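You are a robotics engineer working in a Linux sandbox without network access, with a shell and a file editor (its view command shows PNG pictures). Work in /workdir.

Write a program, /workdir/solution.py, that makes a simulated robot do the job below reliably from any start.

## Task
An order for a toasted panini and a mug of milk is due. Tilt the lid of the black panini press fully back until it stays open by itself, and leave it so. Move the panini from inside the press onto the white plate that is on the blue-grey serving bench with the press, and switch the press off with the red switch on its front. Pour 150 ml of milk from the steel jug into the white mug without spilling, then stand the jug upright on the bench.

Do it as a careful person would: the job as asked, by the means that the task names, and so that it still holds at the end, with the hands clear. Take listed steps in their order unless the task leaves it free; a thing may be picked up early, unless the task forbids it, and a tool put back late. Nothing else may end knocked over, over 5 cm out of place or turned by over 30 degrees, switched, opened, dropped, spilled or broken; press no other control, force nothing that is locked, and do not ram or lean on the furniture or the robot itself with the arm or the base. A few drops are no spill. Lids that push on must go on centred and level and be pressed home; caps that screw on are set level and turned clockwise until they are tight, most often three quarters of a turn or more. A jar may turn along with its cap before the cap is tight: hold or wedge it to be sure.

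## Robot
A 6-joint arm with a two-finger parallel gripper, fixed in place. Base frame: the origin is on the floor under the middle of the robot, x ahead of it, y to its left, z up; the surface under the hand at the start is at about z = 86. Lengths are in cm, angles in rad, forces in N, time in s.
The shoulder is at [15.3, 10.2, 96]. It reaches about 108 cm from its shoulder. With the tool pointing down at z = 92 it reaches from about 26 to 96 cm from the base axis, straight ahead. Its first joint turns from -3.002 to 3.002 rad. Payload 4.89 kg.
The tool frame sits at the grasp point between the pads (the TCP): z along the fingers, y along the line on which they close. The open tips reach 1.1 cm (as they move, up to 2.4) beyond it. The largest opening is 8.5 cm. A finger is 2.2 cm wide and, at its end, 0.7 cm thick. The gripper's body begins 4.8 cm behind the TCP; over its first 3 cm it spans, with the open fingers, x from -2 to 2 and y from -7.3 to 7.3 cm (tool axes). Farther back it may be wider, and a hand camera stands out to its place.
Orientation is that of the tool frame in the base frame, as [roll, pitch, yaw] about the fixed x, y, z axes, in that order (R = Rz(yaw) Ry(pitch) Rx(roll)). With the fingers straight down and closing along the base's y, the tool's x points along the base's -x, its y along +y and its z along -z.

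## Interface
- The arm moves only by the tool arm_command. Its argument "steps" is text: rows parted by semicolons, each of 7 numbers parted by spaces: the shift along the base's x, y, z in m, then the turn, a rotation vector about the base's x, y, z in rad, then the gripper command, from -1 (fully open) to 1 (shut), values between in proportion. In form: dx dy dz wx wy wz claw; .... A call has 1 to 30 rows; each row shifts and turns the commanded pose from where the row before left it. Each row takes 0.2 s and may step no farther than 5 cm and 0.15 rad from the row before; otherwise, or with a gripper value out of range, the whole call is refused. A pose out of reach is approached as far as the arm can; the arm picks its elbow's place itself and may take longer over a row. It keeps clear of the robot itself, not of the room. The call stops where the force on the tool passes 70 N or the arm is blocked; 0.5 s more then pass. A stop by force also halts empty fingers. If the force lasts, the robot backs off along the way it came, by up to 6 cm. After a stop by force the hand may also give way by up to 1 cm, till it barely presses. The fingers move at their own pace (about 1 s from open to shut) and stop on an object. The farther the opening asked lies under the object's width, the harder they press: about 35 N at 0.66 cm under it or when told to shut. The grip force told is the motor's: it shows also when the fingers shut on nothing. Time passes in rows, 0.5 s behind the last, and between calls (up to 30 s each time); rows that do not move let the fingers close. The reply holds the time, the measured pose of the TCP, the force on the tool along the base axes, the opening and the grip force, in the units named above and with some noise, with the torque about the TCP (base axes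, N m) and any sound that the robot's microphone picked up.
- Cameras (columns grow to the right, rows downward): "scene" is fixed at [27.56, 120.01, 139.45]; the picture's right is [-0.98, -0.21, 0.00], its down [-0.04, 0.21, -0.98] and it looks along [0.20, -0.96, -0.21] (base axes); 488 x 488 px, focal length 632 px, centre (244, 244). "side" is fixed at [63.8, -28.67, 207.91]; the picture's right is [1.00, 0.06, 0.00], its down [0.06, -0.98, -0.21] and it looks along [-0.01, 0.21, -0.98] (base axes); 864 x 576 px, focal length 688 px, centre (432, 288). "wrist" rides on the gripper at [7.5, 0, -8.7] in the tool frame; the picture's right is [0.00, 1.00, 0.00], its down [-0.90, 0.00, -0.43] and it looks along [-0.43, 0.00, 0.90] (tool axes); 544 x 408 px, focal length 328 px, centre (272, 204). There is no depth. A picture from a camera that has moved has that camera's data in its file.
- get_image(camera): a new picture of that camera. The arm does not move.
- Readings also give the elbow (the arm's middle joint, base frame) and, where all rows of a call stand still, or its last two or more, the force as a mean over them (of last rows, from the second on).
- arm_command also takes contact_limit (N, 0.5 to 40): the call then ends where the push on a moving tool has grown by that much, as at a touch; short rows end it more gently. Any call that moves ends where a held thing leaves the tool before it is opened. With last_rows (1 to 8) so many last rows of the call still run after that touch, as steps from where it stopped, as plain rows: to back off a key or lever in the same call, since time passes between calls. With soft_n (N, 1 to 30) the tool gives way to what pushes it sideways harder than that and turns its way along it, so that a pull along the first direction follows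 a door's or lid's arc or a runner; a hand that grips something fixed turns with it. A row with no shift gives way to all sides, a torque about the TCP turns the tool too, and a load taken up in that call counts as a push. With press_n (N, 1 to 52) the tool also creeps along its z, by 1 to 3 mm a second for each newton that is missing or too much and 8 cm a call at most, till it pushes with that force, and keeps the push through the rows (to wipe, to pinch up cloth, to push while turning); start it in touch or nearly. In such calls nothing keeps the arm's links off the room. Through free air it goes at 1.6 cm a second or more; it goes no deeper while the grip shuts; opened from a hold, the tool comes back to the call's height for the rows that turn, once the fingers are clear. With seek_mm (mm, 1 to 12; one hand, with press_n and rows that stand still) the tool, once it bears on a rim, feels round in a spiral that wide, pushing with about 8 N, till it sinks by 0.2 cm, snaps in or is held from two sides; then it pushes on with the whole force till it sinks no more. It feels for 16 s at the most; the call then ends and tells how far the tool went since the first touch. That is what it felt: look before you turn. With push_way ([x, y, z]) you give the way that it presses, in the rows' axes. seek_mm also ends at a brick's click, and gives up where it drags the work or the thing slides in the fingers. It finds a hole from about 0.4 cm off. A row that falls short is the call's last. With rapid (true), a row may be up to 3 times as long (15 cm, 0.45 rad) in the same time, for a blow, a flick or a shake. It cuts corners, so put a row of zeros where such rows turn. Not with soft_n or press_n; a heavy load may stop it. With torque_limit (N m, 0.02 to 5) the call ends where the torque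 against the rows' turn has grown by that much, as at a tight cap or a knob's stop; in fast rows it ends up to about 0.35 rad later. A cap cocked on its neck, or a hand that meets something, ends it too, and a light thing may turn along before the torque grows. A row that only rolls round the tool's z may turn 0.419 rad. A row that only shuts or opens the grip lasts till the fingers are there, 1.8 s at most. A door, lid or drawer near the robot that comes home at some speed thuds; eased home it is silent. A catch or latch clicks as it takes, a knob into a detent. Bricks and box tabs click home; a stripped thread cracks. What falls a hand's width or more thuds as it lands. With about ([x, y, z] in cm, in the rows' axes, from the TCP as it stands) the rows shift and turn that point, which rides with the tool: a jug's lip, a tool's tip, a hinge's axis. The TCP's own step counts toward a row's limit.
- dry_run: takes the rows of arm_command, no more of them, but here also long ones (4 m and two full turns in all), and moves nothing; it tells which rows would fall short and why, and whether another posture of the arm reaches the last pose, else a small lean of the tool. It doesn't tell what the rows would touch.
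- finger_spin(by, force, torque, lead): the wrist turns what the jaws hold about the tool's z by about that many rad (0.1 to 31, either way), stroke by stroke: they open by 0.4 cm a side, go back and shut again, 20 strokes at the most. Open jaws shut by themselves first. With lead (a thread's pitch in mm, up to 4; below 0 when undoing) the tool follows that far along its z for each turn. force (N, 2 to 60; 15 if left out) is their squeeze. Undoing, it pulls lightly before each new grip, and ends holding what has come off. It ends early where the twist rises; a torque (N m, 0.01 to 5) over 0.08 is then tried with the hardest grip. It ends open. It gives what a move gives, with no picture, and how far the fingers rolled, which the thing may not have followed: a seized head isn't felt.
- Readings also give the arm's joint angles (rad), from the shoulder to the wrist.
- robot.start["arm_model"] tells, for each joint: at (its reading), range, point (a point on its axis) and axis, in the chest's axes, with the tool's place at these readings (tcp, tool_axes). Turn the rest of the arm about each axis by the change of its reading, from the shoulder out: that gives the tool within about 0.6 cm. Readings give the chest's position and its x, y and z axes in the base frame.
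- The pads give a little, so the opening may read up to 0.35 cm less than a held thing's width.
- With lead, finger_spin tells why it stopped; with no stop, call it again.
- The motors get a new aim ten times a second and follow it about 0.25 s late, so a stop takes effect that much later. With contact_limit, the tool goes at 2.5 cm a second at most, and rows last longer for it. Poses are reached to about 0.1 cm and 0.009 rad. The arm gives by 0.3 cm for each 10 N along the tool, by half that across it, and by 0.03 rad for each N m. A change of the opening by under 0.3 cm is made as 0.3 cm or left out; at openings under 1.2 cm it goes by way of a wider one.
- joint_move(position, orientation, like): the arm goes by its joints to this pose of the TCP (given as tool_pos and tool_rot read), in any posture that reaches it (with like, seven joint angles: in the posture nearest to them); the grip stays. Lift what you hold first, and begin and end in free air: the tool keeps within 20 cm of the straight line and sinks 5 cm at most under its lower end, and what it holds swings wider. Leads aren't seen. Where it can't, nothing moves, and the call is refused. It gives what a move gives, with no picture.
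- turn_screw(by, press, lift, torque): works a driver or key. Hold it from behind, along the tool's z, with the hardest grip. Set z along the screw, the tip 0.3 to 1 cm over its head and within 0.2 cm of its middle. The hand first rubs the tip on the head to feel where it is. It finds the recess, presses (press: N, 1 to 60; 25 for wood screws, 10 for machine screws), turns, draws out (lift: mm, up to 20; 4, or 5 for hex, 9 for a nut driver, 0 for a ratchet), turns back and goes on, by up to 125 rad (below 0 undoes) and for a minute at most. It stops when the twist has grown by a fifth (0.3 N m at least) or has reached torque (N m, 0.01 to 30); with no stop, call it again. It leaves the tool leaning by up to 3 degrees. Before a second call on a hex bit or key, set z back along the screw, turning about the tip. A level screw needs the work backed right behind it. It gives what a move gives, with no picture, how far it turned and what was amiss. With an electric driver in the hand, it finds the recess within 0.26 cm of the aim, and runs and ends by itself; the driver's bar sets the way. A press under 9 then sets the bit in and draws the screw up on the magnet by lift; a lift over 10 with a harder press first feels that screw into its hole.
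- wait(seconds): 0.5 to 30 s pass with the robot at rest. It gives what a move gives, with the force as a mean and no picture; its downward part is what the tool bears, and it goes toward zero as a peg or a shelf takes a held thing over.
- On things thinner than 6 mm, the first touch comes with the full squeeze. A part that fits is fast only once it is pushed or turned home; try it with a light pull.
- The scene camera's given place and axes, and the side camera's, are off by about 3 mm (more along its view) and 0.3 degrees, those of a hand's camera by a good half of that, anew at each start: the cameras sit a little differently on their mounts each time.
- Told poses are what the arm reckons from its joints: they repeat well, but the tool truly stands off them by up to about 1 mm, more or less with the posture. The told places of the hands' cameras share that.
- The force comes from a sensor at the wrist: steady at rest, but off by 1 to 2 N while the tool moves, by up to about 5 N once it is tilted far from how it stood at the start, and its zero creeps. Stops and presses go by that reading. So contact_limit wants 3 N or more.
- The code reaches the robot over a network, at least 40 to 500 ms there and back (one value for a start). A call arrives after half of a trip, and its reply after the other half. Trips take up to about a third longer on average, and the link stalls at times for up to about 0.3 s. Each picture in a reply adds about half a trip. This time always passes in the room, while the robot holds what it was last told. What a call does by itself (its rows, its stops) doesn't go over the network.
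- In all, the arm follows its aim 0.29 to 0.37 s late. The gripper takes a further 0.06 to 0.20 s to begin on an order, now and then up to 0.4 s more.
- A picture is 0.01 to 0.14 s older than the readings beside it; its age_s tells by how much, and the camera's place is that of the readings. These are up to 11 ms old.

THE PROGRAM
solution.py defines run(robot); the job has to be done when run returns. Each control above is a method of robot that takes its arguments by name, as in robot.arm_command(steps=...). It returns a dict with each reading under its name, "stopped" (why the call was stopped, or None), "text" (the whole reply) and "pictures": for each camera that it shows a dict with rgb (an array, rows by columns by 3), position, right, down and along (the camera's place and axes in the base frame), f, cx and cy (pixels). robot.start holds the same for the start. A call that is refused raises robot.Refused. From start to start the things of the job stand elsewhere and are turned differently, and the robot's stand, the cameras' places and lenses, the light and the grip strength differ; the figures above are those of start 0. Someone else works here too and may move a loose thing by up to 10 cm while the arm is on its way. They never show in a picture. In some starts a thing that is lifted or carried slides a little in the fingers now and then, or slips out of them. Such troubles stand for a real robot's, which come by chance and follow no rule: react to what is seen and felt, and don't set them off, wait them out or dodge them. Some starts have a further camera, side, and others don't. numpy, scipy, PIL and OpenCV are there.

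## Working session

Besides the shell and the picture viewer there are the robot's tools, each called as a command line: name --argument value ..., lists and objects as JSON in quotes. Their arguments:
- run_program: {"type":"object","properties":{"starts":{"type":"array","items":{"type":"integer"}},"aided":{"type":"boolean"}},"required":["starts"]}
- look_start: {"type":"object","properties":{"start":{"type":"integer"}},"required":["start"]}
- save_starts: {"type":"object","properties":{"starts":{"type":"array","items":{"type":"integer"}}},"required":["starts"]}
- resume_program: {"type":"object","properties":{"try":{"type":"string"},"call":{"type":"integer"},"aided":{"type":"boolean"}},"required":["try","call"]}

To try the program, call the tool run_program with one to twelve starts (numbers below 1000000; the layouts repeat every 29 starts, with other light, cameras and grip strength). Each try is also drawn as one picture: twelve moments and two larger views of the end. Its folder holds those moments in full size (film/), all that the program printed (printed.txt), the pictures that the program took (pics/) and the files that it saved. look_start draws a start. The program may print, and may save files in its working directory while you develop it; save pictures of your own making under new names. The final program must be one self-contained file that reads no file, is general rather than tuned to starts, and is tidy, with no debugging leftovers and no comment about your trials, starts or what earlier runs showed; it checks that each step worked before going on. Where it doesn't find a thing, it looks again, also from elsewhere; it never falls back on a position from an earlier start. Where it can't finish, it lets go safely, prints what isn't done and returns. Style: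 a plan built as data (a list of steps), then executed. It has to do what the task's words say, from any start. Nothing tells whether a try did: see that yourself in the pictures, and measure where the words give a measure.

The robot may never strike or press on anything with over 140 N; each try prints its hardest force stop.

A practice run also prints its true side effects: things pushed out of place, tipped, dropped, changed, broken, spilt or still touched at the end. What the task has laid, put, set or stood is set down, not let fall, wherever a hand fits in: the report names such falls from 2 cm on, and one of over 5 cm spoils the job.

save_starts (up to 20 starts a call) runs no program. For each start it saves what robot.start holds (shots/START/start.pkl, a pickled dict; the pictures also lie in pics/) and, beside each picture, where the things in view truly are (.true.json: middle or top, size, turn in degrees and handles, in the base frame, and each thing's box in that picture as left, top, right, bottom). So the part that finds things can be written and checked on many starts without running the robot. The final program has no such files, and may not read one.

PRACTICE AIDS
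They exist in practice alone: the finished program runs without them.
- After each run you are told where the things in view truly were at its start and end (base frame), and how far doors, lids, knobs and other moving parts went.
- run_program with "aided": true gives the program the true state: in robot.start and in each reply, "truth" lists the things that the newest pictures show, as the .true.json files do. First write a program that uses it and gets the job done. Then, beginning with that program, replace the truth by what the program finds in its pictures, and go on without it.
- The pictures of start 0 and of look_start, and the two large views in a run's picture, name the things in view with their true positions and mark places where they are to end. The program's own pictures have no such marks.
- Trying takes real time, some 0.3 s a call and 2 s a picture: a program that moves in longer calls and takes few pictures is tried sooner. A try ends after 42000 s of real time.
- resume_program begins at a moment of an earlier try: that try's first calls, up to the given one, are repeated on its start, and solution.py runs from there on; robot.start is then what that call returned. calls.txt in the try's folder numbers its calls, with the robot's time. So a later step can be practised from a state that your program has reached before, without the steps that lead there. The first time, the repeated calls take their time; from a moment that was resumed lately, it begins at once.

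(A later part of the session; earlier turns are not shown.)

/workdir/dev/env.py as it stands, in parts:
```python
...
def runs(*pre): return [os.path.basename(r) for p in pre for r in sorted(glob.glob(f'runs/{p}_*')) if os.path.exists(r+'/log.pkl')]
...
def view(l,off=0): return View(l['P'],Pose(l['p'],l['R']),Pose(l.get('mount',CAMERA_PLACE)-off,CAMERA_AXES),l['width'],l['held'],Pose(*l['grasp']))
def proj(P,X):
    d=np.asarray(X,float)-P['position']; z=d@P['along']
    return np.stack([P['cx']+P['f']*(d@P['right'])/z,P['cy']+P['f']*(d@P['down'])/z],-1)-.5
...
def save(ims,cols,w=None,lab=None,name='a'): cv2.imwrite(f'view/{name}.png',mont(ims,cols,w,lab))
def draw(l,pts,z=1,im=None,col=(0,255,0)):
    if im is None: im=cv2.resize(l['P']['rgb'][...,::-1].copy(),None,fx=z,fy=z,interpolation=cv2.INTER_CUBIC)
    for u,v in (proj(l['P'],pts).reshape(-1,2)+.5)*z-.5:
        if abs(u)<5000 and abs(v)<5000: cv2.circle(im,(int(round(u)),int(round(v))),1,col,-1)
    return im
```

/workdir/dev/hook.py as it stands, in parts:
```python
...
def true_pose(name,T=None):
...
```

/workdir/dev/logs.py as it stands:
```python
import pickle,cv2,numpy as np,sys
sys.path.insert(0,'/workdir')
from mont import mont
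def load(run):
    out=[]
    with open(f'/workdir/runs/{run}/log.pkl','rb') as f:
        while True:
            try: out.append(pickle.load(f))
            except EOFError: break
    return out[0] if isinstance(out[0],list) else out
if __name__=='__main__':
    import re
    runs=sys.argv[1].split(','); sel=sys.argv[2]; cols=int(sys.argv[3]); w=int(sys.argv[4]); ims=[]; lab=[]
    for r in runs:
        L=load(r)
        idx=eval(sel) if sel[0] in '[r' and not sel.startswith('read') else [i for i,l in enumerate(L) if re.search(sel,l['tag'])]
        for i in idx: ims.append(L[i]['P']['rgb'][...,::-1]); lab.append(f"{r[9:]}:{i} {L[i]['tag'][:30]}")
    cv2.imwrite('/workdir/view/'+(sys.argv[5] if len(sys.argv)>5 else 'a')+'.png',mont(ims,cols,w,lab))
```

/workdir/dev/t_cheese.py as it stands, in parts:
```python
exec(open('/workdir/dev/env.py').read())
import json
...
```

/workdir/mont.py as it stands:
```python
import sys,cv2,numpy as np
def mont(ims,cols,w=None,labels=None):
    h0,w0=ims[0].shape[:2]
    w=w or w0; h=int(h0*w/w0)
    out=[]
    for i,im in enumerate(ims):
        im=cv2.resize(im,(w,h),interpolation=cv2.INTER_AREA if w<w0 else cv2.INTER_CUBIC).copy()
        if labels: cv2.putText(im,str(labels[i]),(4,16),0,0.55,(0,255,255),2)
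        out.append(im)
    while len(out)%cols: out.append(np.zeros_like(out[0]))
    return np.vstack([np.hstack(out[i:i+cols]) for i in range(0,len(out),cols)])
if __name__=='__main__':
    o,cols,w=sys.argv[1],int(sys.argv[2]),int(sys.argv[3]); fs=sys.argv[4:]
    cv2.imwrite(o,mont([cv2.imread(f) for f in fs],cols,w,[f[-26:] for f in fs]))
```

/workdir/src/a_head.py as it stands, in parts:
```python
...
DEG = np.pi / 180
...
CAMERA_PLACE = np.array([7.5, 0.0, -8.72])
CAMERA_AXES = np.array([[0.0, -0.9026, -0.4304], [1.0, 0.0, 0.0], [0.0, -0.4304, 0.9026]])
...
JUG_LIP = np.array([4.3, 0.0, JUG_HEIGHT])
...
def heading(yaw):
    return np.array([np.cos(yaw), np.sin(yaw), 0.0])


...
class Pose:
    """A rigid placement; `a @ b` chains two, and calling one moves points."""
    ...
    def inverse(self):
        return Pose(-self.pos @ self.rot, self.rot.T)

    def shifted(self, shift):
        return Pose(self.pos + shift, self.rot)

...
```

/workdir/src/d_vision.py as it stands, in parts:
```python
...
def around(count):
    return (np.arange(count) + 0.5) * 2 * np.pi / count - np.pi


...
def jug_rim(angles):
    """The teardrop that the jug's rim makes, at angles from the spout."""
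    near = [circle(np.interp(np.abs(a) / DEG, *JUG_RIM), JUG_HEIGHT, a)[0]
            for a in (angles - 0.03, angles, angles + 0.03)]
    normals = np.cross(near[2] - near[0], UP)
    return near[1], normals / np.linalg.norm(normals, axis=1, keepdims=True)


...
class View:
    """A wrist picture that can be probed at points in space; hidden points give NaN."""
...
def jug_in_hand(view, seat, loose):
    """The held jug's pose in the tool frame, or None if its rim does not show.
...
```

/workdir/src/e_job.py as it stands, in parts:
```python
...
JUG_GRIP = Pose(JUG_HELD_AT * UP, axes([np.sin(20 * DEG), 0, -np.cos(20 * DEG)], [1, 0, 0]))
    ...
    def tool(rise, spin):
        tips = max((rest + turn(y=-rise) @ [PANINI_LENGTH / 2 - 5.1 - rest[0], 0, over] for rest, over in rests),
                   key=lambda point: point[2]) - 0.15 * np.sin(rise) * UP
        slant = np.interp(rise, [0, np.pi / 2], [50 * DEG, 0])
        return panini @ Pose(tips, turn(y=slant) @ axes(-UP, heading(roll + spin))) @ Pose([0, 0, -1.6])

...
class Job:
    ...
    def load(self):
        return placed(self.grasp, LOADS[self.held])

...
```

```bash
cd /workdir && P=runs/045_start169/pics; ls $P | sed -n 1,400p | grep png | tr '\n' ' ' | cut -c1-3000; python3 mont.py view/a.png 4 480 $P/114_wrist.png $P/121_wrist.png $P/123_wrist.png $P/128_wrist.png $P/151_wrist.png $P/157_wrist.png $P/159_wrist.png $P/164_wrist.png $P/185_wrist.png $P/190_wrist.png $P/192_wrist.png $P/196_wrist.png
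```

```text
000_scene.png 000_side.png 000_wrist.png 002_wrist.png 004_wrist.png 007_wrist.png 010_wrist.png 013_wrist.png 015_wrist.png 018_wrist.png 020_wrist.png 035_wrist.png 037_wrist.png 040_wrist.png 042_wrist.png 043_wrist.png 046_wrist.png 048_wrist.png 063_wrist.png 065_wrist.png 073_wrist.png 074_wrist.png 076_wrist.png 086_wrist.png 089_wrist.png 091_wrist.png 094_wrist.png 096_wrist.png 099_wrist.png 101_wrist.png 104_wrist.png 106_wrist.png 111_wrist.png 114_wrist.png 121_wrist.png 123_wrist.png 128_wrist.png 136_wrist.png 139_wrist.png 141_wrist.png 143_wrist.png 148_wrist.png 151_wrist.png 157_wrist.png 159_wrist.png 164_wrist.png 171_wrist.png 173_wrist.png 175_wrist.png 177_wrist.png 182_wrist.png 185_wrist.png 190_wrist.png 192_wrist.png 196_wrist.png 204_wrist.png 206_wrist.png 208_wrist.png 210_wrist.png 212_wrist.png 214_wrist.png 218_wrist.png 220_wrist.png 222_wrist.png 224_wrist.png 226_wrist.png 229_wrist.png 231_wrist.png 233_wrist.png 235_wrist.png 237_wrist.png 239_wrist.png 242_wrist.png 244_wrist.png 246_wrist.png 248_wrist.png 250_wrist.png 252_wrist.png 254_wrist.png 257_wrist.png 259_wrist.png 261_wrist.png 263_wrist.png 265_wrist.png 267_wrist.png 269_wrist.png 271_wrist.png 273_wrist.png 276_wrist.png 278_wrist.png 280_wrist.png 282_wrist.png 284_wrist.png 286_wrist.png 288_wrist.png 290_wrist.png 292_wrist.png 295_wrist.png 297_wrist.png 299_wrist.png 301_wrist.png 303_wrist.png 305_wrist.png 307_wrist.png 309_wrist.png 311_wrist.png 313_wrist.png 316_wrist.png 318_wrist.png 320_wrist.png 322_wrist.png 324_wrist.png 326_wrist.png 328_wrist.png 330_wrist.png 332_wrist.png 334_wrist.png 337_wrist.png 339_wrist.png 341_wrist.png 343_wrist.png 345_wrist.png 347_wrist.png 349_wrist.png 351_wrist.png 353_wrist.png 355_wrist.png 357_wrist.png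 360_wrist.png 362_wrist.png 364_wrist.png 366_wrist.png 368_wrist.png 370_wrist.png 372_wrist.png 374_wrist.png 376_wrist.png 378_wrist.png 380_wrist.png 382_wrist.png 385_wrist.png 387_wrist.png 389_wrist.png 391_wrist.png 393_wrist.png 395_wrist.png 397_wrist.png 399_wrist.png 401_wrist.png 403_wrist.png 405_wrist.png 408_wrist.png 410_wrist.png 412_wrist.png 414_wrist.png 416_wrist.png 418_wrist.png 420_wrist.png 422_wrist.png 424_wrist.png 426_wrist.png 428_wrist.png 430_wrist.png 433_wrist.png 435_wrist.png 437_wrist.png 439_wrist.png 441_wrist.png 443_wrist.png 445_wrist.png 447_wrist.png 449_wrist.png 451_wrist.png 453_wrist.png 456_wrist.png 458_wrist.png 460_wrist.png 462_wrist.png 464_wrist.png 466_wrist.png 468_wrist.png 470_wrist.png 472_wrist.png 474_wrist.png 476_wrist.png 478_wrist.png 480_wrist.png 482_wrist.png 485_wrist.png 487_wrist.png 489_wrist.png 491_wrist.png 493_wrist.png 495_wrist.png 497_wrist.png 499_wrist.png 501_wrist.png 503_wrist.png 505_wrist.png 507_wrist.png 
```

View /workdir/view/a.png

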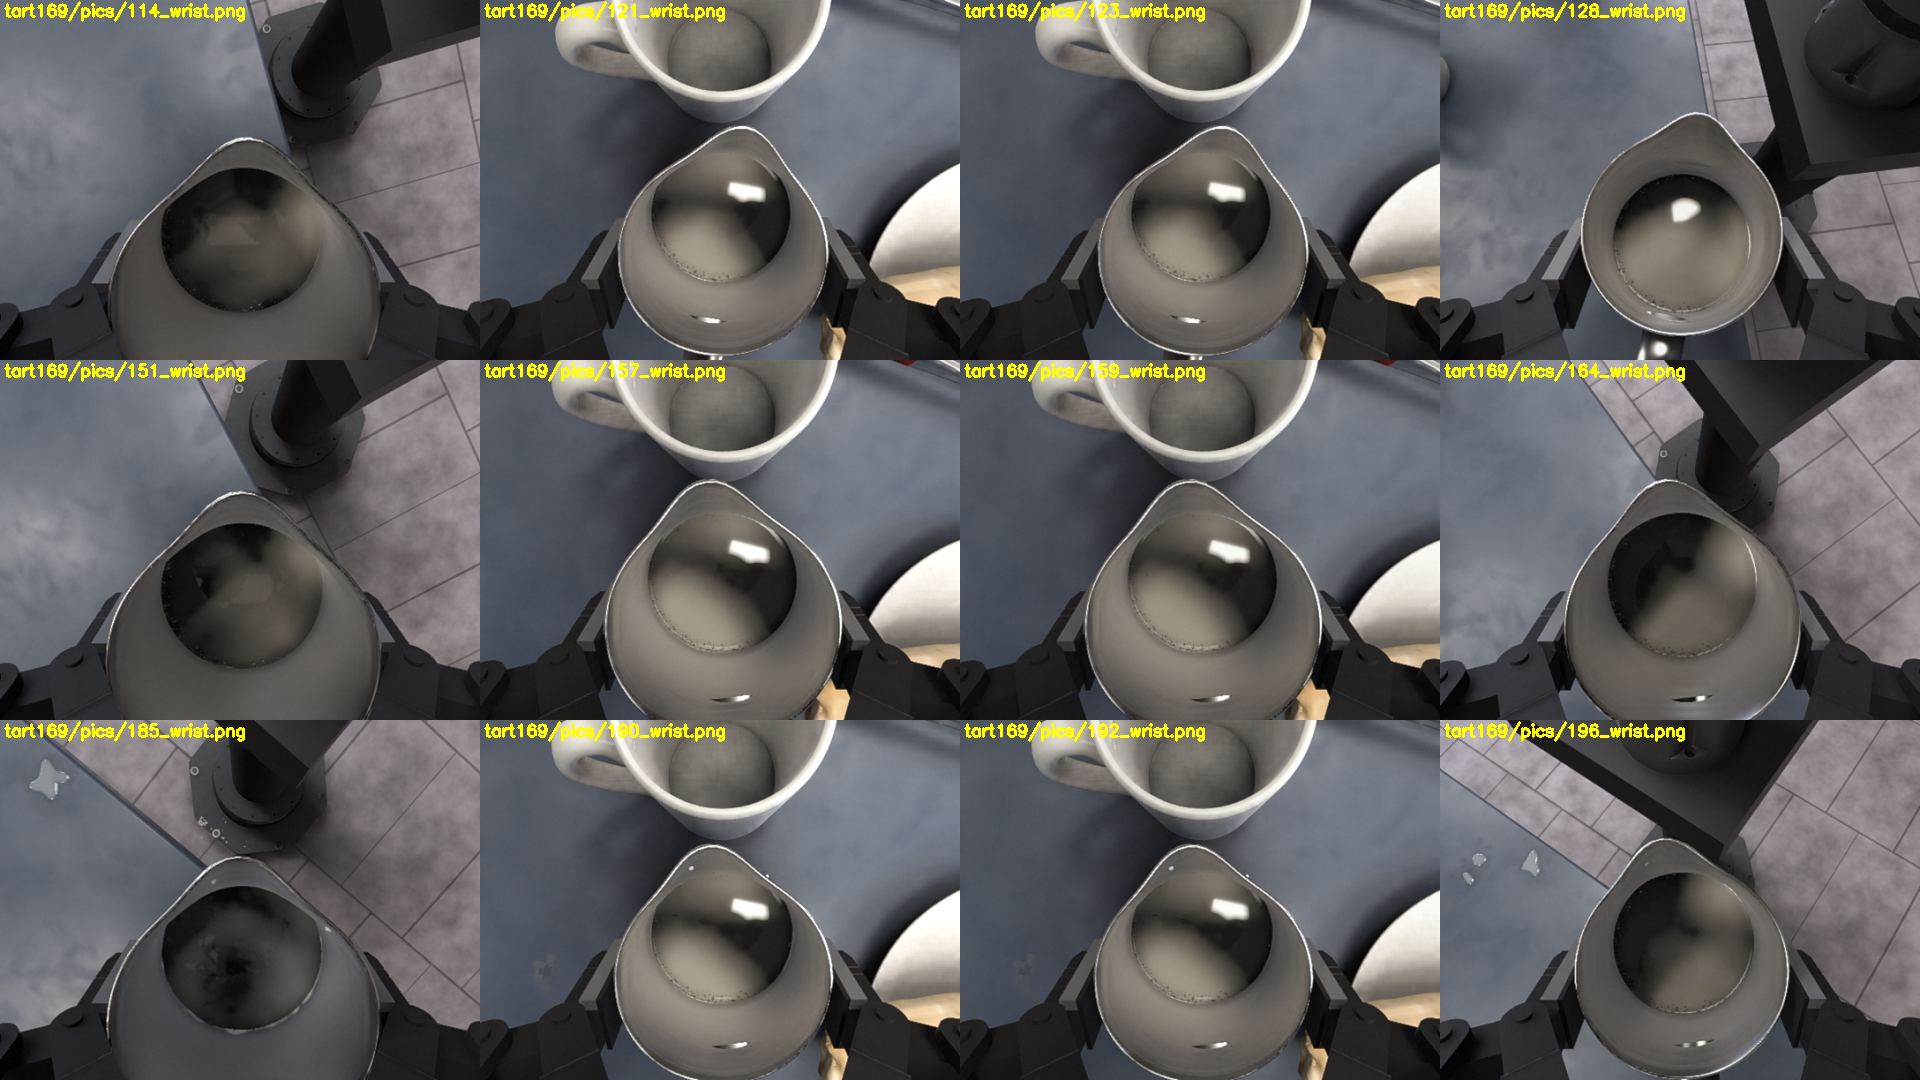

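```bash
cd /workdir && cat > dev/t_169.py <<'EOF'
exec(open('/workdir/dev/env.py').read())
import json
from PIL import Image
def picture(f):
    j=json.load(open(f)); P={k:(np.array(v) if isinstance(v,list) else v) for k,v in j.items()}
    P['rgb']=np.array(Image.open(f.replace('.json','.png')).convert('RGB')); return P
def as_view(P):
    cam=Pose(P['position'],np.column_stack([P['right'],P['down'],P['along']])); m=Pose(CAMERA_PLACE,CAMERA_AXES)
    return View(P,cam@m.inverse(),m,7.5,None,Pose())
ims=[];labs=[]
for seq in ((114,121,123,128),(151,157,159,164),(185,190,192,196)):
    seat=None
    for n in seq:
        P=picture('runs/045_start169/pics/%03d_wrist.json'%n); v=as_view(P)
        if seat is None:
            new=seat0=jug_in_hand(v,JUG_GRIP.inverse(),False)
        else: new=jug_in_hand(v,seat,True)
        if new is None: print(n,None); new=seat
        d=seat0.inverse()@new; w=v.tool@new
        print(n,'slide',(d([0,0,7])-[0,0,7]).round(2),(Rotation.from_matrix(d.rot).as_rotvec()/DEG).round(0),'world',w.pos.round(1),'axis',w.rot[:,2].round(2),round(w.yaw/DEG),'tool',v.tool.pos.round(1))
        seat=new
        ims.append(draw({'P':P},w(jug_rim(around(90))[0]))); labs.append(n)
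save(ims,4,480,labs)
EOF
python3 dev/t_169.py
```

```text
Traceback (most recent call last):
  File "/workdir/dev/t_169.py", line 16, in <module>
    new=seat0=jug_in_hand(v,JUG_GRIP.inverse(),False)
                            ^^^^^^^^
NameError: name 'JUG_GRIP' is not defined. Did you mean: 'JUG_LIP'?
```

View /workdir/view/a.png

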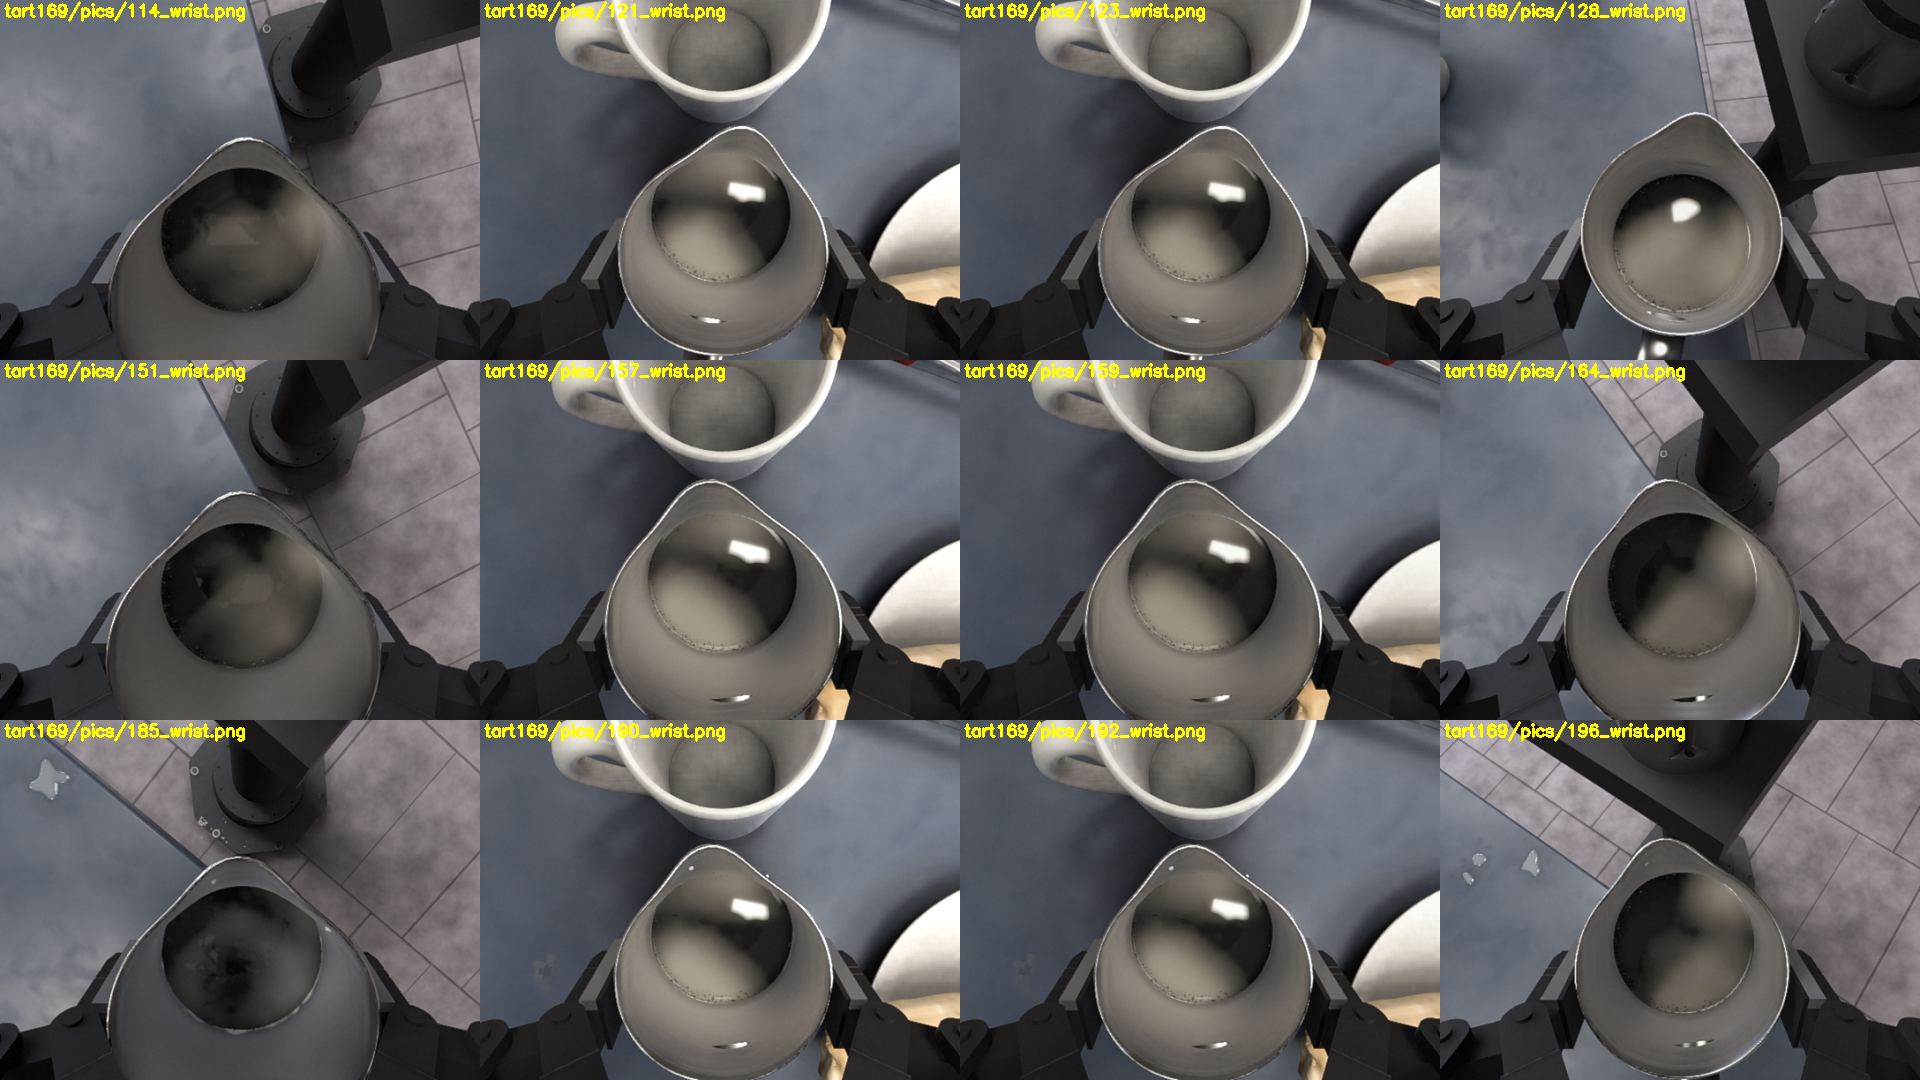

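```bash
cd /workdir && sed -i "2i exec(open('src/e_job.py').read())" dev/t_169.py && python3 dev/t_169.py && python3 -c "
import cv2
im=cv2.imread('view/a.png'); cv2.imwrite('view/b.png',cv2.resize(im,None,fx=.8,fy=.8,interpolation=cv2.INTER_AREA))"
```

```text
114 slide [ 0. -0. -0.] [ 0. -0. -0.] world [31.5 21.5 86.1] axis [0. 0. 1.] -107 tool [31.7 21.5 93.3]
121 slide [-0.59 -0.   -1.72] [-1. 21. -9.] world [41.2  0.9 87.1] axis [0.34 0.06 0.94] 0 tool [44.2  1.5 95.5]
123 slide [-0.64  0.   -1.85] [-1. 23. -9.] world [40.9  0.8 87.1] axis [0.38 0.06 0.92] 0 tool [44.1  1.5 95.5]
128 slide [-0.36 -0.02 -1.41] [ 1. 31. -4.] world [31.9 22.3 88.6] axis [-0.05 -0.13  0.99] -101 tool [31.8 21.6 97.1]
151 slide [-0. -0. -0.] [-0. -0. -0.] world [31.  19.8 86. ] axis [-0.01 -0.    1.  ] -117 tool [31.1 19.9 93.2]
157 slide [-0.28 -0.   -1.19] [ 1. 13.  6.] world [42.7  0.4 87. ] axis [0.22 0.06 0.97] 23 tool [44.3  1.  95.2]
159 slide [-0.29 -0.   -1.26] [ 1. 13.  6.] world [42.6  0.4 87. ] axis [0.23 0.06 0.97] 23 tool [44.3  1.  95.2]
164 slide [-0.26  0.   -1.11] [ 1. 13.  6.] world [31.1 20.2 88.2] axis [-0.02 -0.04  1.  ] -118 tool [31.2 20.  96.5]
185 slide [-0.  0. -0.] [-0.  0.  0.] world [29.3 16.8 86.1] axis [-0.01  0.    1.  ] -138 tool [29.4 16.8 93.2]
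190 slide [-0.45  0.   -1.73] [ 1. 16.  4.] world [41.8  0.7 86.6] axis [0.28 0.06 0.96] 18 tool [44.2  1.3 95.2]
192 slide [-0.45  0.   -1.73] [ 1. 16.  4.] world [41.8  0.7 86.6] axis [0.28 0.06 0.96] 18 tool [44.2  1.3 95.2]
196 slide [-0.42  0.   -1.67] [ 1. 23.  8.] world [29.7 17.1 88.4] axis [-0.07 -0.06  1.  ] -135 tool [29.4 16.8 97.3]
```

View /workdir/view/b.png

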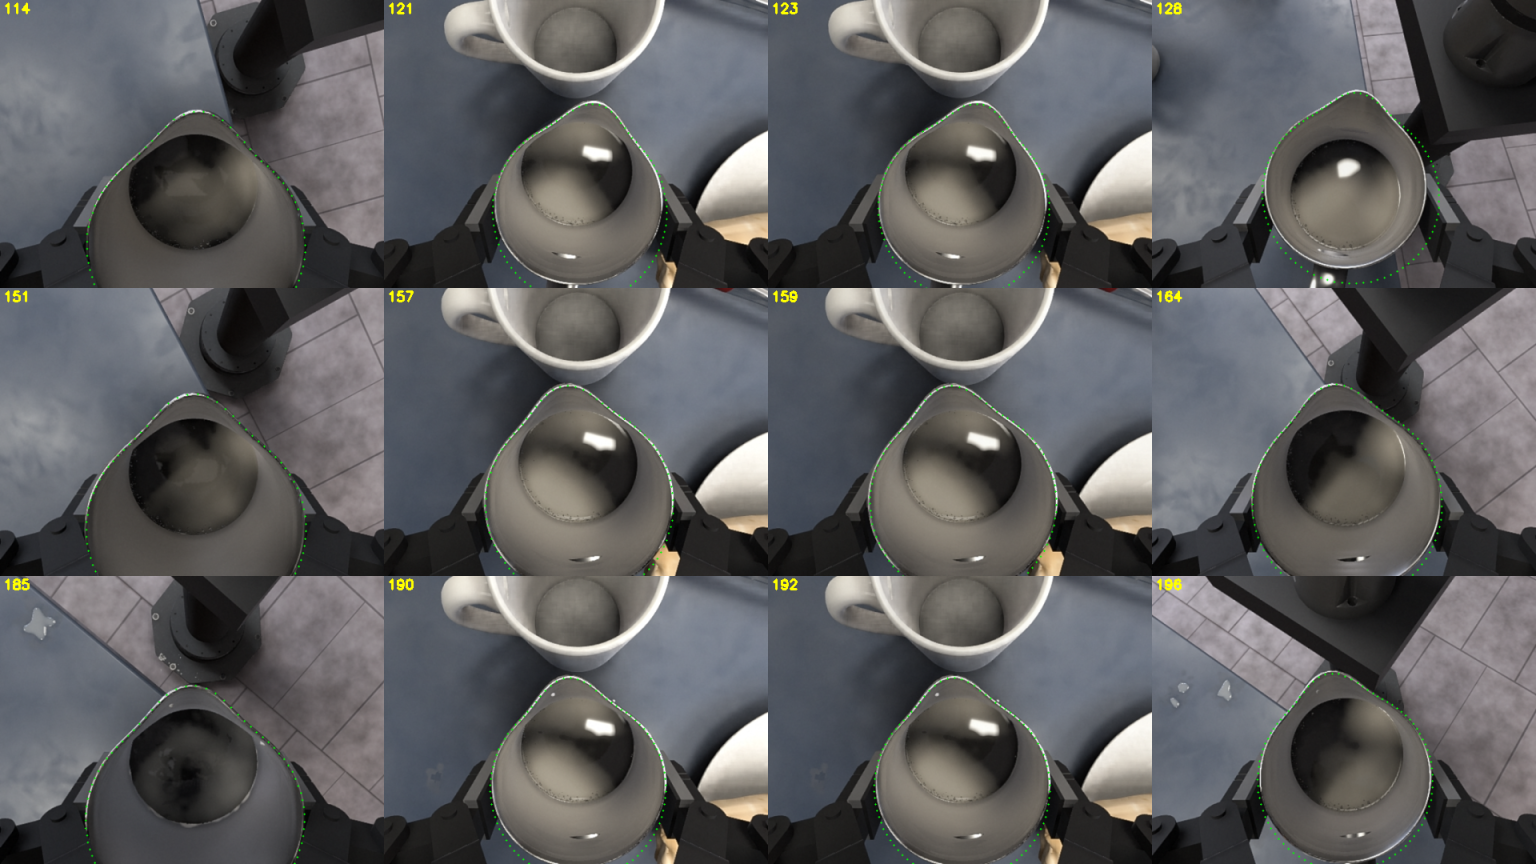

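```bash
cd /workdir && cat dev/t_swing.py; cat dev/logs.py; python3 - <<'EOF'
exec(open('/workdir/dev/env.py').read())
import collections
c=collections.Counter(); ex=None
for r in runs('0*'):
    for l in load(r):
        if l.get('held')=='jug':
            t=l.get('truth',{}).get('steel milk jug')
            c[r[:3],bool(t)]+=1
            if t: ex=t
print(sorted(c.items())); print(ex)
EOF
python3 -c "
import json;print(json.dumps(json.load(open('/workdir/shots/0/pics/000_side.true.json')))[:2500])" 2>/dev/null || ls shots/0 shots/0/pics
```

```text
exec(open('dev/env.py').read())
_b=best_of; SC=[]
def best_of(f,l): SC.append(max(x[1] for x in f)); return _b(f,l)
for r in runs(*sys.argv[1:]):
    seat=None; out=[]
    for i,l in enumerate(load(r)):
        if l['held']!='jug': seat=None; continue
        v=view(l); t=time.time()
        if seat is None: seat=jug_in_hand(v,Pose(*l['grasp']),False); out.append(f"\n   {i} seat {SC[-1]:.2f} w{l['width']}:"); continue
        s=jug_in_hand(v,seat,True)
        if s is None: out.append(f'{i} NONE {SC[-2]:.2f} {SC[-1]:.2f}|'); continue
        d=seat.inverse()@s; rv=Rotation.from_matrix(d.rot).as_rotvec()/DEG
        out.append(f"{i} {SC[-1]:.2f} w{l['width']} z{(d([0,0,7])-[0,0,7])[2]:.1f} p{rv[1]:.0f} y{rv[2]:.0f} L{np.linalg.norm(s(JUG_LIP)-seat(JUG_LIP)):.2f}|")
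    print(r,' '.join(out),round(time.time()-t,2))
import pickle,cv2,numpy as np,sys
sys.path.insert(0,'/workdir')
from mont import mont
def load(run):
    out=[]
    with open(f'/workdir/runs/{run}/log.pkl','rb') as f:
        while True:
            try: out.append(pickle.load(f))
            except EOFError: break
    return out[0] if isinstance(out[0],list) else out
if __name__=='__main__':
    import re
    runs=sys.argv[1].split(','); sel=sys.argv[2]; cols=int(sys.argv[3]); w=int(sys.argv[4]); ims=[]; lab=[]
    for r in runs:
        L=load(r)
        idx=eval(sel) if sel[0] in '[r' and not sel.startswith('read') else [i for i,l in enumerate(L) if re.search(sel,l['tag'])]
        for i in idx: ims.append(L[i]['P']['rgb'][...,::-1]); lab.append(f"{r[9:]}:{i} {L[i]['tag'][:30]}")
    cv2.imwrite('/workdir/view/'+(sys.argv[5] if len(sys.argv)>5 else 'a')+'.png',mont(ims,cols,w,lab))
[(('014', True), 24), (('015', True), 48), (('016', False), 53), (('017', False), 5), (('018', False), 5), (('019', False), 81), (('020', False), 1), (('021', False), 1), (('022', False), 5), (('023', False), 5), (('024', False), 78), (('025', False), 49), (('027', False), 98), (('031', False), 154), (('032', False), 94)]
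{'name': 'steel milk jug', 'centre': [31.9, 22.8, 92.4], 'size': [12.5, 8.6, 11.0], 'yaw': 72.0, 'tilt': 8, 'foot_top_z': [86.0, 98.8], 'handles': [[33.8, 28.7, 93.0]]}
{"time_s": 0.0, "things": [{"name": "panini press lid", "centre": [90.4, -2.0, 97.9], "handles": [[74.1, -2.0, 100.5]], "moves": "turns", "axis": [0.0, 1.0, 0.0], "pivot": [103.3, -2.0, 93.1], "now": 11.5, "shut_open": [0.0, 100.0], "box": [500, 185, 687, 377]}, {"name": "cheese panini", "centre": [88.0, -2.0, 93.6], "size": [6.3, 26.8, 3.7], "yaw": 0.0, "tilt": 0, "foot_top_z": [91.8, 95.5]}, {"name": "side plate", "centre": [41.2, -28.4, 87.0], "size": [20.0, 19.7, 2.0], "yaw": 139.0, "tilt": 0, "foot_top_z": [86.0, 88.0], "box": [244, 369, 361, 488]}, {"name": "panini press switch", "centre": [77.9, -13.0, 88.7], "handles": [[77.8, -13.0, 88.0]], "moves": "turns", "axis": [0.0, -1.0, 0.0], "pivot": [78.0, -13.0, 88.8], "now": 7.0, "shut_open": [-7.0, 7.0], "box": [520, 345, 523, 355]}, {"name": "steel milk jug", "centre": [41.7, 26.3, 91.5], "size": [12.5, 8.6, 11.0], "yaw": -33.0, "tilt": 0, "foot_top_z": [86.0, 97.0], "handles": [[46.8, 23.0, 93.0]], "box": [298, 84, 360, 151]}, {"name": "mug", "centre": [33.7, -6.2, 90.7], "size": [11.6, 7.8, 9.5], "yaw": 98.0, "tilt": 0, "foot_top_z": [86.0, 95.5], "handles": [[32.9, -0.9, 91.5]], "box": [239, 261, 296, 330]}, {"name": "serving bench", "top": [70.0, -53.3, 86.0], "size": [190.5, 80.0], "yaw": -90.0}]}
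```

```bash
cd /workdir && python3 - <<'EOF'
exec(open('/workdir/dev/t_169.py').read().split('ims=[]')[0])
def ground(P,u,v,z=86):
    d=P['along']+P['right']*(u-P['cx'])/P['f']+P['down']*(v-P['cy'])/P['f']; return P['position']+d*(z-P['position'][2])/d[2]
s=544/480
P=picture('runs/045_start169/pics/114_wrist.json'); print(ground(P,250*s,0),ground(P,290*s,150*s))
P=picture('runs/045_start169/pics/185_wrist.json'); print(ground(P,30*s,2*s),ground(P,205*s,148*s))
import json,glob
for k in range(29):
    f=glob.glob(f'shots/{k}/pics/*.true.json'); T={}
    for g in f:
        for t in json.load(open(g))['things']: T[t['name']]=t
    b=T.get('serving bench'); tp=lambda n: true_pose(n,T).pos[:2].round(1) if true_pose(n,T) else None
    print(k,b and (b['top'],b['size']),'jug',tp('jug'),T['steel milk jug']['yaw'],'mug',tp('mug'),'plate',tp('plate'),'press',tp('press'))
EOF
```

```text
[27.50398232  9.13614816 86.        ] [27.511863   18.31618193 86.        ]
[27.47228935 -1.09391857 86.        ] [27.49179734 12.29576698 86.        ]
0 ([70.0, -53.3, 86.0], [190.5, 80.0]) jug [40.1 27.3] -33.0 mug [34.  -8.1] plate [ 41.2 -28.4] press [103.3  -2. ]
1 ([70.0, -58.3, 86.0], [190.5, 80.0]) jug [40.5 16.5] -145.0 mug [49.5 -2.1] plate [ 38.5 -29.1] press [103.3  -7. ]
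2 ([70.0, -58.3, 86.0], [190.5, 80.0]) jug [33.5 16.4] -26.0 mug [44.3 -1.9] plate [ 43.5 -29.8] press [103.3  -7. ]
3 ([70.0, -63.3, 86.0], [190.5, 80.0]) jug [52.2 30.6] -95.0 mug [43.2 -9.3] plate [ 46.4 -30.6] press [103.4 -12. ]
4 ([75.0, -63.3, 86.0], [190.5, 80.0]) jug [55.  15.5] -113.0 mug [ 58.1 -30.6] plate [ 40.6 -35. ] press [108.3 -12. ]
5 ([70.0, -53.3, 86.0], [190.5, 80.0]) jug [43.7 32.5] 27.0 mug [34.9 13.8] plate [ 45.4 -29.3] press [103.4  -2. ]
6 ([70.0, -53.3, 86.0], [190.5, 80.0]) jug [41.2 24.6] -93.0 mug [42.6 -8.8] plate [ 40.6 -28.9] press [103.3  -2. ]
7 ([70.0, -58.3, 86.0], [190.5, 80.0]) jug [33.8 17. ] 113.0 mug [38.5 -3.4] plate [ 38.6 -29.6] press [103.3  -7. ]
8 ([65.0, -63.3, 86.0], [190.5, 80.0]) jug [39.7  2.4] 59.0 mug [ 30. -15.] plate [ 31.1 -36.8] press [ 98.3 -12. ]
9 ([70.0, -58.3, 86.0], [190.5, 80.0]) jug [40.3 12.3] -81.0 mug [34.5 -9.5] plate [ 41.  -32.5] press [103.3  -7. ]
10 ([70.0, -63.3, 86.0], [190.5, 80.0]) jug [43.7 13.1] 156.0 mug [ 42.8 -15. ] plate [ 46.1 -38.7] press [103.3 -12. ]
11 ([70.0, -63.3, 86.0], [190.5, 80.0]) jug [48.8 16.5] -147.0 mug [42.6 -2.5] plate [ 38.7 -32.9] press [103.3 -12. ]
12 ([65.0, -58.3, 86.0], [190.5, 80.0]) jug [39.1 32. ] -11.0 mug [47.4  0.6] plate [ 37.3 -27.2] press [98.3 -7. ]
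13 ([70.0, -58.3, 86.0], [190.5, 80.0]) jug [36.8 14.7] 139.0 mug [41.  -2.3] plate [ 39.7 -22. ] press [103.3  -7. ]
14 ([65.0, -63.3, 86.0], [190.5, 80.0]) jug [36.2 23.2] -119.0 mug [39.2 -5.7] plate [ 39.5 -35.7] press [ 98.3 -12. ]
15 ([65.0, -58.3, 86.0], [190.5, 80.0]) jug [28.4 27.9] 93.0 mug [41.   0.5] plate [ 33.4 -26.6] press [98.3 -7. ]
16 ([70.0, -58.3, 86.0], [190.5, 80.0]) jug [45.5 22.5] 146.0 mug [34.4  2.3] plate [ 36.3 -29.2] press [103.4  -7. ]
17 ([70.0, -53.3, 86.0], [190.5, 80.0]) jug [34.5 12.4] -85.0 mug [ 49.6 -10. ] plate [ 41.6 -29.7] press [103.3  -2. ]
18 ([70.0, -58.3, 86.0], [190.5, 80.0]) jug [47.7  7.6] -161.0 mug [ 40.2 -10.9] plate [ 39.2 -32.5] press [103.3  -7. ]
19 ([70.0, -58.3, 86.0], [190.5, 80.0]) jug [31.8 -1.8] -72.0 mug [51.6 -1.9] plate [ 45.  -29.4] press [103.3  -7. ]
20 ([65.0, -63.3, 86.0], [190.5, 80.0]) jug [36.1  8.4] 87.0 mug [ 43.  -17.3] plate [ 42.1 -38.5] press [ 98.3 -12. ]
21 ([75.0, -58.3, 86.0], [190.5, 80.0]) jug [37.  27.4] 52.0 mug [36.3  7.3] plate [ 47.2 -22.8] press [108.3  -7. ]
22 ([75.0, -58.3, 86.0], [190.5, 80.0]) jug [49.6 29.8] -3.0 mug [46.1 -3.6] plate [ 43.6 -32.1] press [108.3  -7. ]
23 ([70.0, -58.3, 86.0], [190.5, 80.0]) jug [39.6 26.8] -161.0 mug [37.2  0.1] plate [ 38.1 -28.3] press [103.3  -7. ]
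24 ([70.0, -53.3, 86.0], [190.5, 80.0]) jug [31.4 21.4] 73.0 mug [53.8  3.3] plate [ 42.2 -18.7] press [103.3  -2. ]
25 ([70.0, -63.3, 86.0], [190.5, 80.0]) jug [45.1 22.9] 160.0 mug [ 35.1 -16.9] plate [ 44.  -37.8] press [103.3 -12. ]
26 ([65.0, -58.3, 86.0], [190.5, 80.0]) jug [46.8 30.8] -83.0 mug [ 41.6 -14.1] plate [ 40.7 -33.1] press [98.3 -7. ]
27 ([70.0, -63.3, 86.0], [190.5, 80.0]) jug [31.2 20.3] 72.0 mug [52.8 -1.1] plate [ 37.7 -39. ] press [103.3 -12. ]
28 ([70.0, -58.3, 86.0], [190.5, 80.0]) jug [46.5 22.9] -39.0 mug [44.1  6.8] plate [ 37.5 -30.8] press [103.3  -7. ]
```

```bash
cd /workdir && cat > dev/slid_set.py <<'EOF'
# collects (seat picture, later picture) pairs of the held jug
exec(open('/workdir/dev/t_169.py').read().split('ims=[]')[0])
import pickle
out=[]
for r in runs('0*'):
    if int(r[:3])<16: continue
    seat=None
    for i,l in enumerate(load(r)):
        if l.get('held')!='jug': seat=None; continue
        v=view(l)
        if seat is None: seat=jug_in_hand(v,Pose(*l['grasp']),False); w0=l['width']; continue
        out.append(dict(name=f'{r[:3]}_{r[9:]}:{i}',P=l['P'],p=l['p'],R=l['R'],mount=l.get('mount',CAMERA_PLACE),width=l['width'],w0=w0,seat=(seat.pos,seat.rot),tag=l['tag'],truth=l.get('truth',{}).get('steel milk jug'),squeeze=l.get('squeeze')))
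for seq in ((114,121,123,128),(151,157,159,164),(185,190,192,196)):
    seat=None
    for n in seq:
        P=picture('runs/045_start169/pics/%03d_wrist.json'%n); v=as_view(P)
        if seat is None: seat=jug_in_hand(v,JUG_GRIP.inverse(),False); continue
        out.append(dict(name=f'045_169:{n}',P=P,p=v.tool.pos,R=v.tool.rot,mount=CAMERA_PLACE,width=7.0,w0=7.4,seat=(seat.pos,seat.rot),tag='',truth=None,squeeze=30))
for e in out:
    v=View(e['P'],Pose(e['p'],e['R']),Pose(e['mount'],CAMERA_AXES),e['width'],None,Pose())
    s=jug_in_hand(v,Pose(*e['seat']),True); e['old']=s and (s.pos,s.rot)
pickle.dump(out,open('dev/slid.pkl','wb')); print(len(out))
EOF
nproc; time python3 dev/slid_set.py
```

```text
2
541
real	4m43.076s
user	5m20.900s
sys	0m2.958s
```

```bash
cd /workdir && cat > dev/slid_env.py <<'EOF'
exec(open('/workdir/dev/t_169.py').read().split('ims=[]')[0])
import pickle
E=pickle.load(open('dev/slid.pkl','rb'))
def V(e): return View(e['P'],Pose(e['p'],e['R']),Pose(e['mount'],CAMERA_AXES),e['width'],None,Pose())
def delta(e,s):
    d=Pose(*e['seat']).inverse()@s
    return (d([0,0,7])-[0,0,7]),Rotation.from_matrix(d.rot).as_rotvec()/DEG
def moved(e):
    if e['old'] is None: return True
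    a,b=Pose(*e['old']),Pose(*e['seat'])
    return np.linalg.norm(a(JUG_LIP)-b(JUG_LIP))>0.35 or a.rot[:,2]@b.rot[:,2]<np.cos(2.5*DEG)
def rim_im(e,s,im=None,col=(0,255,0)): return draw(e,(Pose(e['p'],e['R'])@s).shifted(Pose(rot=e['R'])(CAMERA_PLACE-e['mount'])*1)(jug_rim(around(90))[0]),im=im,col=col)
EOF
python3 - <<'EOF'
exec(open('/workdir/dev/slid_env.py').read())
M=[e for e in E if moved(e)]; print(len(M))
last=None; ims=[];lab=[]
for e in M:
    if e['old'] is None: print(e['name'],'None',e['width'],e['tag']); continue
    s=Pose(*e['old']); d,r=delta(e,s); w=Pose(e['p'],e['R'])@s
    key=(e['name'].split(':')[0],round(d[2]*2),round(r[1]/5))
    if key==last: continue
    last=key
    print(e['name'],e['w0'],e['width'],d.round(1),r.round(0),'world tilt',round(np.arctan2(w.rot[:,2]@heading(w.yaw),w.rot[2,2])/DEG),e['tag'][:40])
EOF
```

```text
123
016_1:25 7.76 7.6 [-0.  0.  0.] [  9. -37. -29.] world tilt 8 mug_is_in_place<bring_jug_over_mug<pour_
016_1:37 7.88 7.64 [-0.  -0.  -0.3] [0. 1. 0.] world tilt 1 stand_jug<pour_milk
016_1:95 7.76 7.68 [-0.   0.  -0.4] [-0.  3. -3.] world tilt 3 stand_jug<pour_milk
019_2:28 7.75 7.75 [ 0.  -0.  -0.3] [-0.  1.  3.] world tilt 78 right_jug<stand_jug<pour_milk
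019_2:49 7.75 7.75 [-0. -0.  0.] [-0. -1.  4.] world tilt 76 right_jug<stand_jug<pour_milk
019_5:30 7.96 7.72 [ 0.   0.  -0.3] [-0. -9.  2.] world tilt -9 stand_jug<pour_milk
019_5:68 7.76 7.4 [ 0.6  0.  -2.2] [  2. -14. -15.] world tilt -14 mug_is_in_place<bring_jug_over_mug<pour_
024_10:26 7.77 7.77 [-0.   0.  -0.4] [-0.  1. -0.] world tilt 1 mug_is_in_place<bring_jug_over_mug<pour_
024_12:42 7.75 7.63 [-0.   0.  -0.3] [0. 3. 5.] world tilt 3 mug_is_in_place<bring_jug_over_mug<pour_
024_12:44 7.75 7.47 [-0.2 -0.  -1.2] [ 1. 10.  7.] world tilt 6 stand_jug<recover
024_12:51 7.75 7.69 [-0.  -0.  -0.3] [-0.  2.  2.] world tilt 50 mug_is_in_place<bring_jug_over_mug<pour_
024_12:60 7.75 7.6 [-0.1  0.  -0.6] [1. 6. 8.] world tilt 6 mug_is_in_place<bring_jug_over_mug<pour_
024_13:31 7.77 7.68 [-0.   0.  -0.3] [-0.  3. -4.] world tilt 3 stand_jug<pour_milk
024_9:33 7.77 7.77 [ 0.   0.  -0.2] [-0. -5.  1.] world tilt 73 right_jug<stand_jug<pour_milk
024_9:36 7.77 7.69 [ 0.  -0.  -0.4] [ 0. -4. -1.] world tilt 1 stand_jug<pour_milk
027_80:30 7.76 7.71 [ 0.   0.  -0.4] [-0. -0.  2.] world tilt 48 mug_is_in_place<bring_jug_over_mug<pour_
027_81:34 7.68 7.56 [-0.   0.  -0.5] [0. 3. 0.] world tilt 3 stand_jug<pour_milk
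031_118:37 7.75 7.75 [-0. -0.  0.] [ -0. -10.   2.] world tilt 69 right_jug<stand_jug<pour_milk
031_118:51 7.75 7.41 [-0.6  0.  -1.4] [ 2. 24.  9.] world tilt 24 mug_is_in_place<bring_jug_over_mug<pour_
031_118:62 7.75 7.41 [-0.4  0.  -1.3] [ 1. 18.  6.] world tilt 18 stand_jug<recover
031_118:63 7.75 7.41 [-0.5  0.  -1.3] [ 1. 23.  7.] world tilt 22 stand_jug<milk_is_poured<pour_milk
031_118:65 7.75 7.41 [-0.4  0.  -1.3] [ 1. 20.  7.] world tilt 20 stand_jug<milk_is_poured<pour_milk
031_118:66 7.75 7.41 [-0.6  0.  -1.4] [ 2. 24.  8.] world tilt 24 stand_jug<recover
031_118:67 7.75 7.41 [-0.4  0.  -1.3] [ 1. 18.  6.] world tilt 18 stand_jug<milk_is_poured<pour_milk
031_118:68 7.75 7.41 [-0.6  0.  -1.4] [ 2. 24.  8.] world tilt 24 stand_jug<recover
031_118:71 7.75 7.41 [-0.4  0.  -1.3] [ 1. 19.  6.] world tilt 19 stand_jug<milk_is_poured<pour_milk
031_118:72 7.75 7.41 [-0.5  0.  -1.3] [ 1. 23.  8.] world tilt 23 stand_jug<recover
031_120:30 7.75 7.51 [-0.1 -0.  -1.7] [-0.  4.  0.] world tilt 4 mug_is_in_place<bring_jug_over_mug<pour_
031_120:32 7.75 7.45 [-0.4 -0.  -2.2] [-0. 12. -2.] world tilt 8 stand_jug<recover
031_121:32 7.75 7.72 [ 0.  -0.  -0.2] [ 0. -8. -0.] world tilt 72 right_jug<stand_jug<pour_milk
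031_123:31 7.76 7.68 [ 0.1  0.  -0.3] [  0. -25.  -0.] world tilt 23 mug_is_in_place<bring_jug_over_mug<pour_
031_123:33 7.76 7.68 [ 0.4  0.  -0.7] [ -0. -30.   1.] world tilt -4 stand_jug<recover
031_123:34 7.76 7.6 [ 0.7  0.  -1.2] [ -1. -31.   2.] world tilt -2 stand_jug<recover
031_124:33 7.75 7.49 [ 0.  0. -2.] [ 0. -2. -0.] world tilt -1 mug_is_in_place<bring_jug_over_mug<pour_
031_124:35 7.75 7.24 [ 0.2 -0.  -0.9] [  0. -10.  -1.] world tilt -9 stand_jug<recover
031_125:30 7.77 7.66 [-0.  -0.  -0.6] [0. 3. 2.] world tilt 3 mug_is_in_place<bring_jug_over_mug<pour_
031_125:32 7.77 7.66 [-0.  -0.  -0.5] [0. 2. 1.] world tilt 0 stand_jug<recover
031_125:38 7.77 7.35 [-0.2  0.  -0.7] [ -2.  14. -12.] world tilt 14 mug_is_in_place<bring_jug_over_mug<pour_
031_125:39 7.77 7.35 [-0.4  0.  -1.3] [-1. 20. -6.] world tilt 20 stand_jug<recover
031_125:40 7.77 7.35 [ 0.2 -0.  -0.3] [ -4. -31.  14.] world tilt -48 stand_jug<recover
031_126:35 7.77 7.47 [ 0.4  0.  -1.8] [  2. -12. -14.] world tilt -11 mug_is_in_place<bring_jug_over_mug<pour_
031_126:37 7.77 7.44 [ 0.8 -0.  -2.2] [  2. -19. -12.] world tilt -8 stand_jug<recover
031_127:32 7.74 7.71 [-0.  0.  0.] [  0. -38.  -1.] world tilt 39 right_jug<stand_jug<pour_milk
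031_127:45 7.74 7.65 [-0.   0.  -0.6] [0. 5. 3.] world tilt 5 mug_is_in_place<bring_jug_over_mug<pour_
031_127:47 7.74 7.55 [-0.2 -0.  -0.9] [1. 9. 6.] world tilt 4 stand_jug<recover
032_118:32 8.02 7.75 [ 0.  -0.  -0.1] [ 0. -2.  5.] world tilt 75 right_jug<stand_jug<pour_milk
032_118:33 8.02 7.75 [-0.  -0.  -0.3] [0. 1. 4.] world tilt 78 right_jug<stand_jug<pour_milk
032_129:35 7.79 7.69 [-0.  -0.  -0.3] [ 0.  2. -3.] world tilt 2 stand_jug<pour_milk
032_131:30 7.77 7.69 [-0.   0.  -0.4] [-0.  3. -2.] world tilt 3 mug_is_in_place<bring_jug_over_mug<pour_
032_131:38 7.77 7.73 [-0.  -0.  -0.3] [-0.  2.  0.] world tilt 1 mug_is_in_place<bring_jug_over_mug<pour_
032_131:39 7.77 7.64 [ 0.5 -0.  -0.8] [  0. -33.  -0.] world tilt 15 mug_is_in_place<bring_jug_over_mug<pour_
032_131:41 7.77 7.64 [ 0.1  0.  -0.1] [ -0. -30.   1.] world tilt 3 stand_jug<recover
032_131:48 7.77 7.77 [-0.   0.  -0.5] [-0.  1.  0.] world tilt 1 mug_is_in_place<bring_jug_over_mug<pour_
032_131:52 7.77 7.73 [ 0.   0.  -0.3] [ 0. -3. -0.] world tilt -3 stand_jug<pour_milk
032_135:41 7.76 7.76 [-0.  -0.   0.2] [ 0. -2. -2.] world tilt 74 right_jug<stand_jug<pour_milk
032_135:43 7.76 7.68 [-0.   0.  -0.3] [0. 1. 1.] world tilt 1 stand_jug<pour_milk
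032_136:36 7.76 7.76 [-0.   0.  -0.3] [-0.  1. -1.] world tilt 49 mug_is_in_place<bring_jug_over_mug<pour_
032_138:35 7.76 7.6 [-0.   0.  -0.4] [0. 3. 6.] world tilt 3 stand_jug<pour_milk
045_169:121 7.4 7.0 [-0.6 -0.  -1.7] [-1. 21. -9.] world tilt 20 
045_169:128 7.4 7.0 [ 0.1 -0.  -0.3] [ -0. -11.   2.] world tilt -34 
045_169:157 7.4 7.0 [-0.3 -0.  -1.2] [ 1. 13.  6.] world tilt 13 
045_169:190 7.4 7.0 [-0.4  0.  -1.7] [ 1. 16.  4.] world tilt 17 
045_169:196 7.4 7.0 [-0.4  0.  -1.1] [ 1. 20.  7.] world tilt 3 
```

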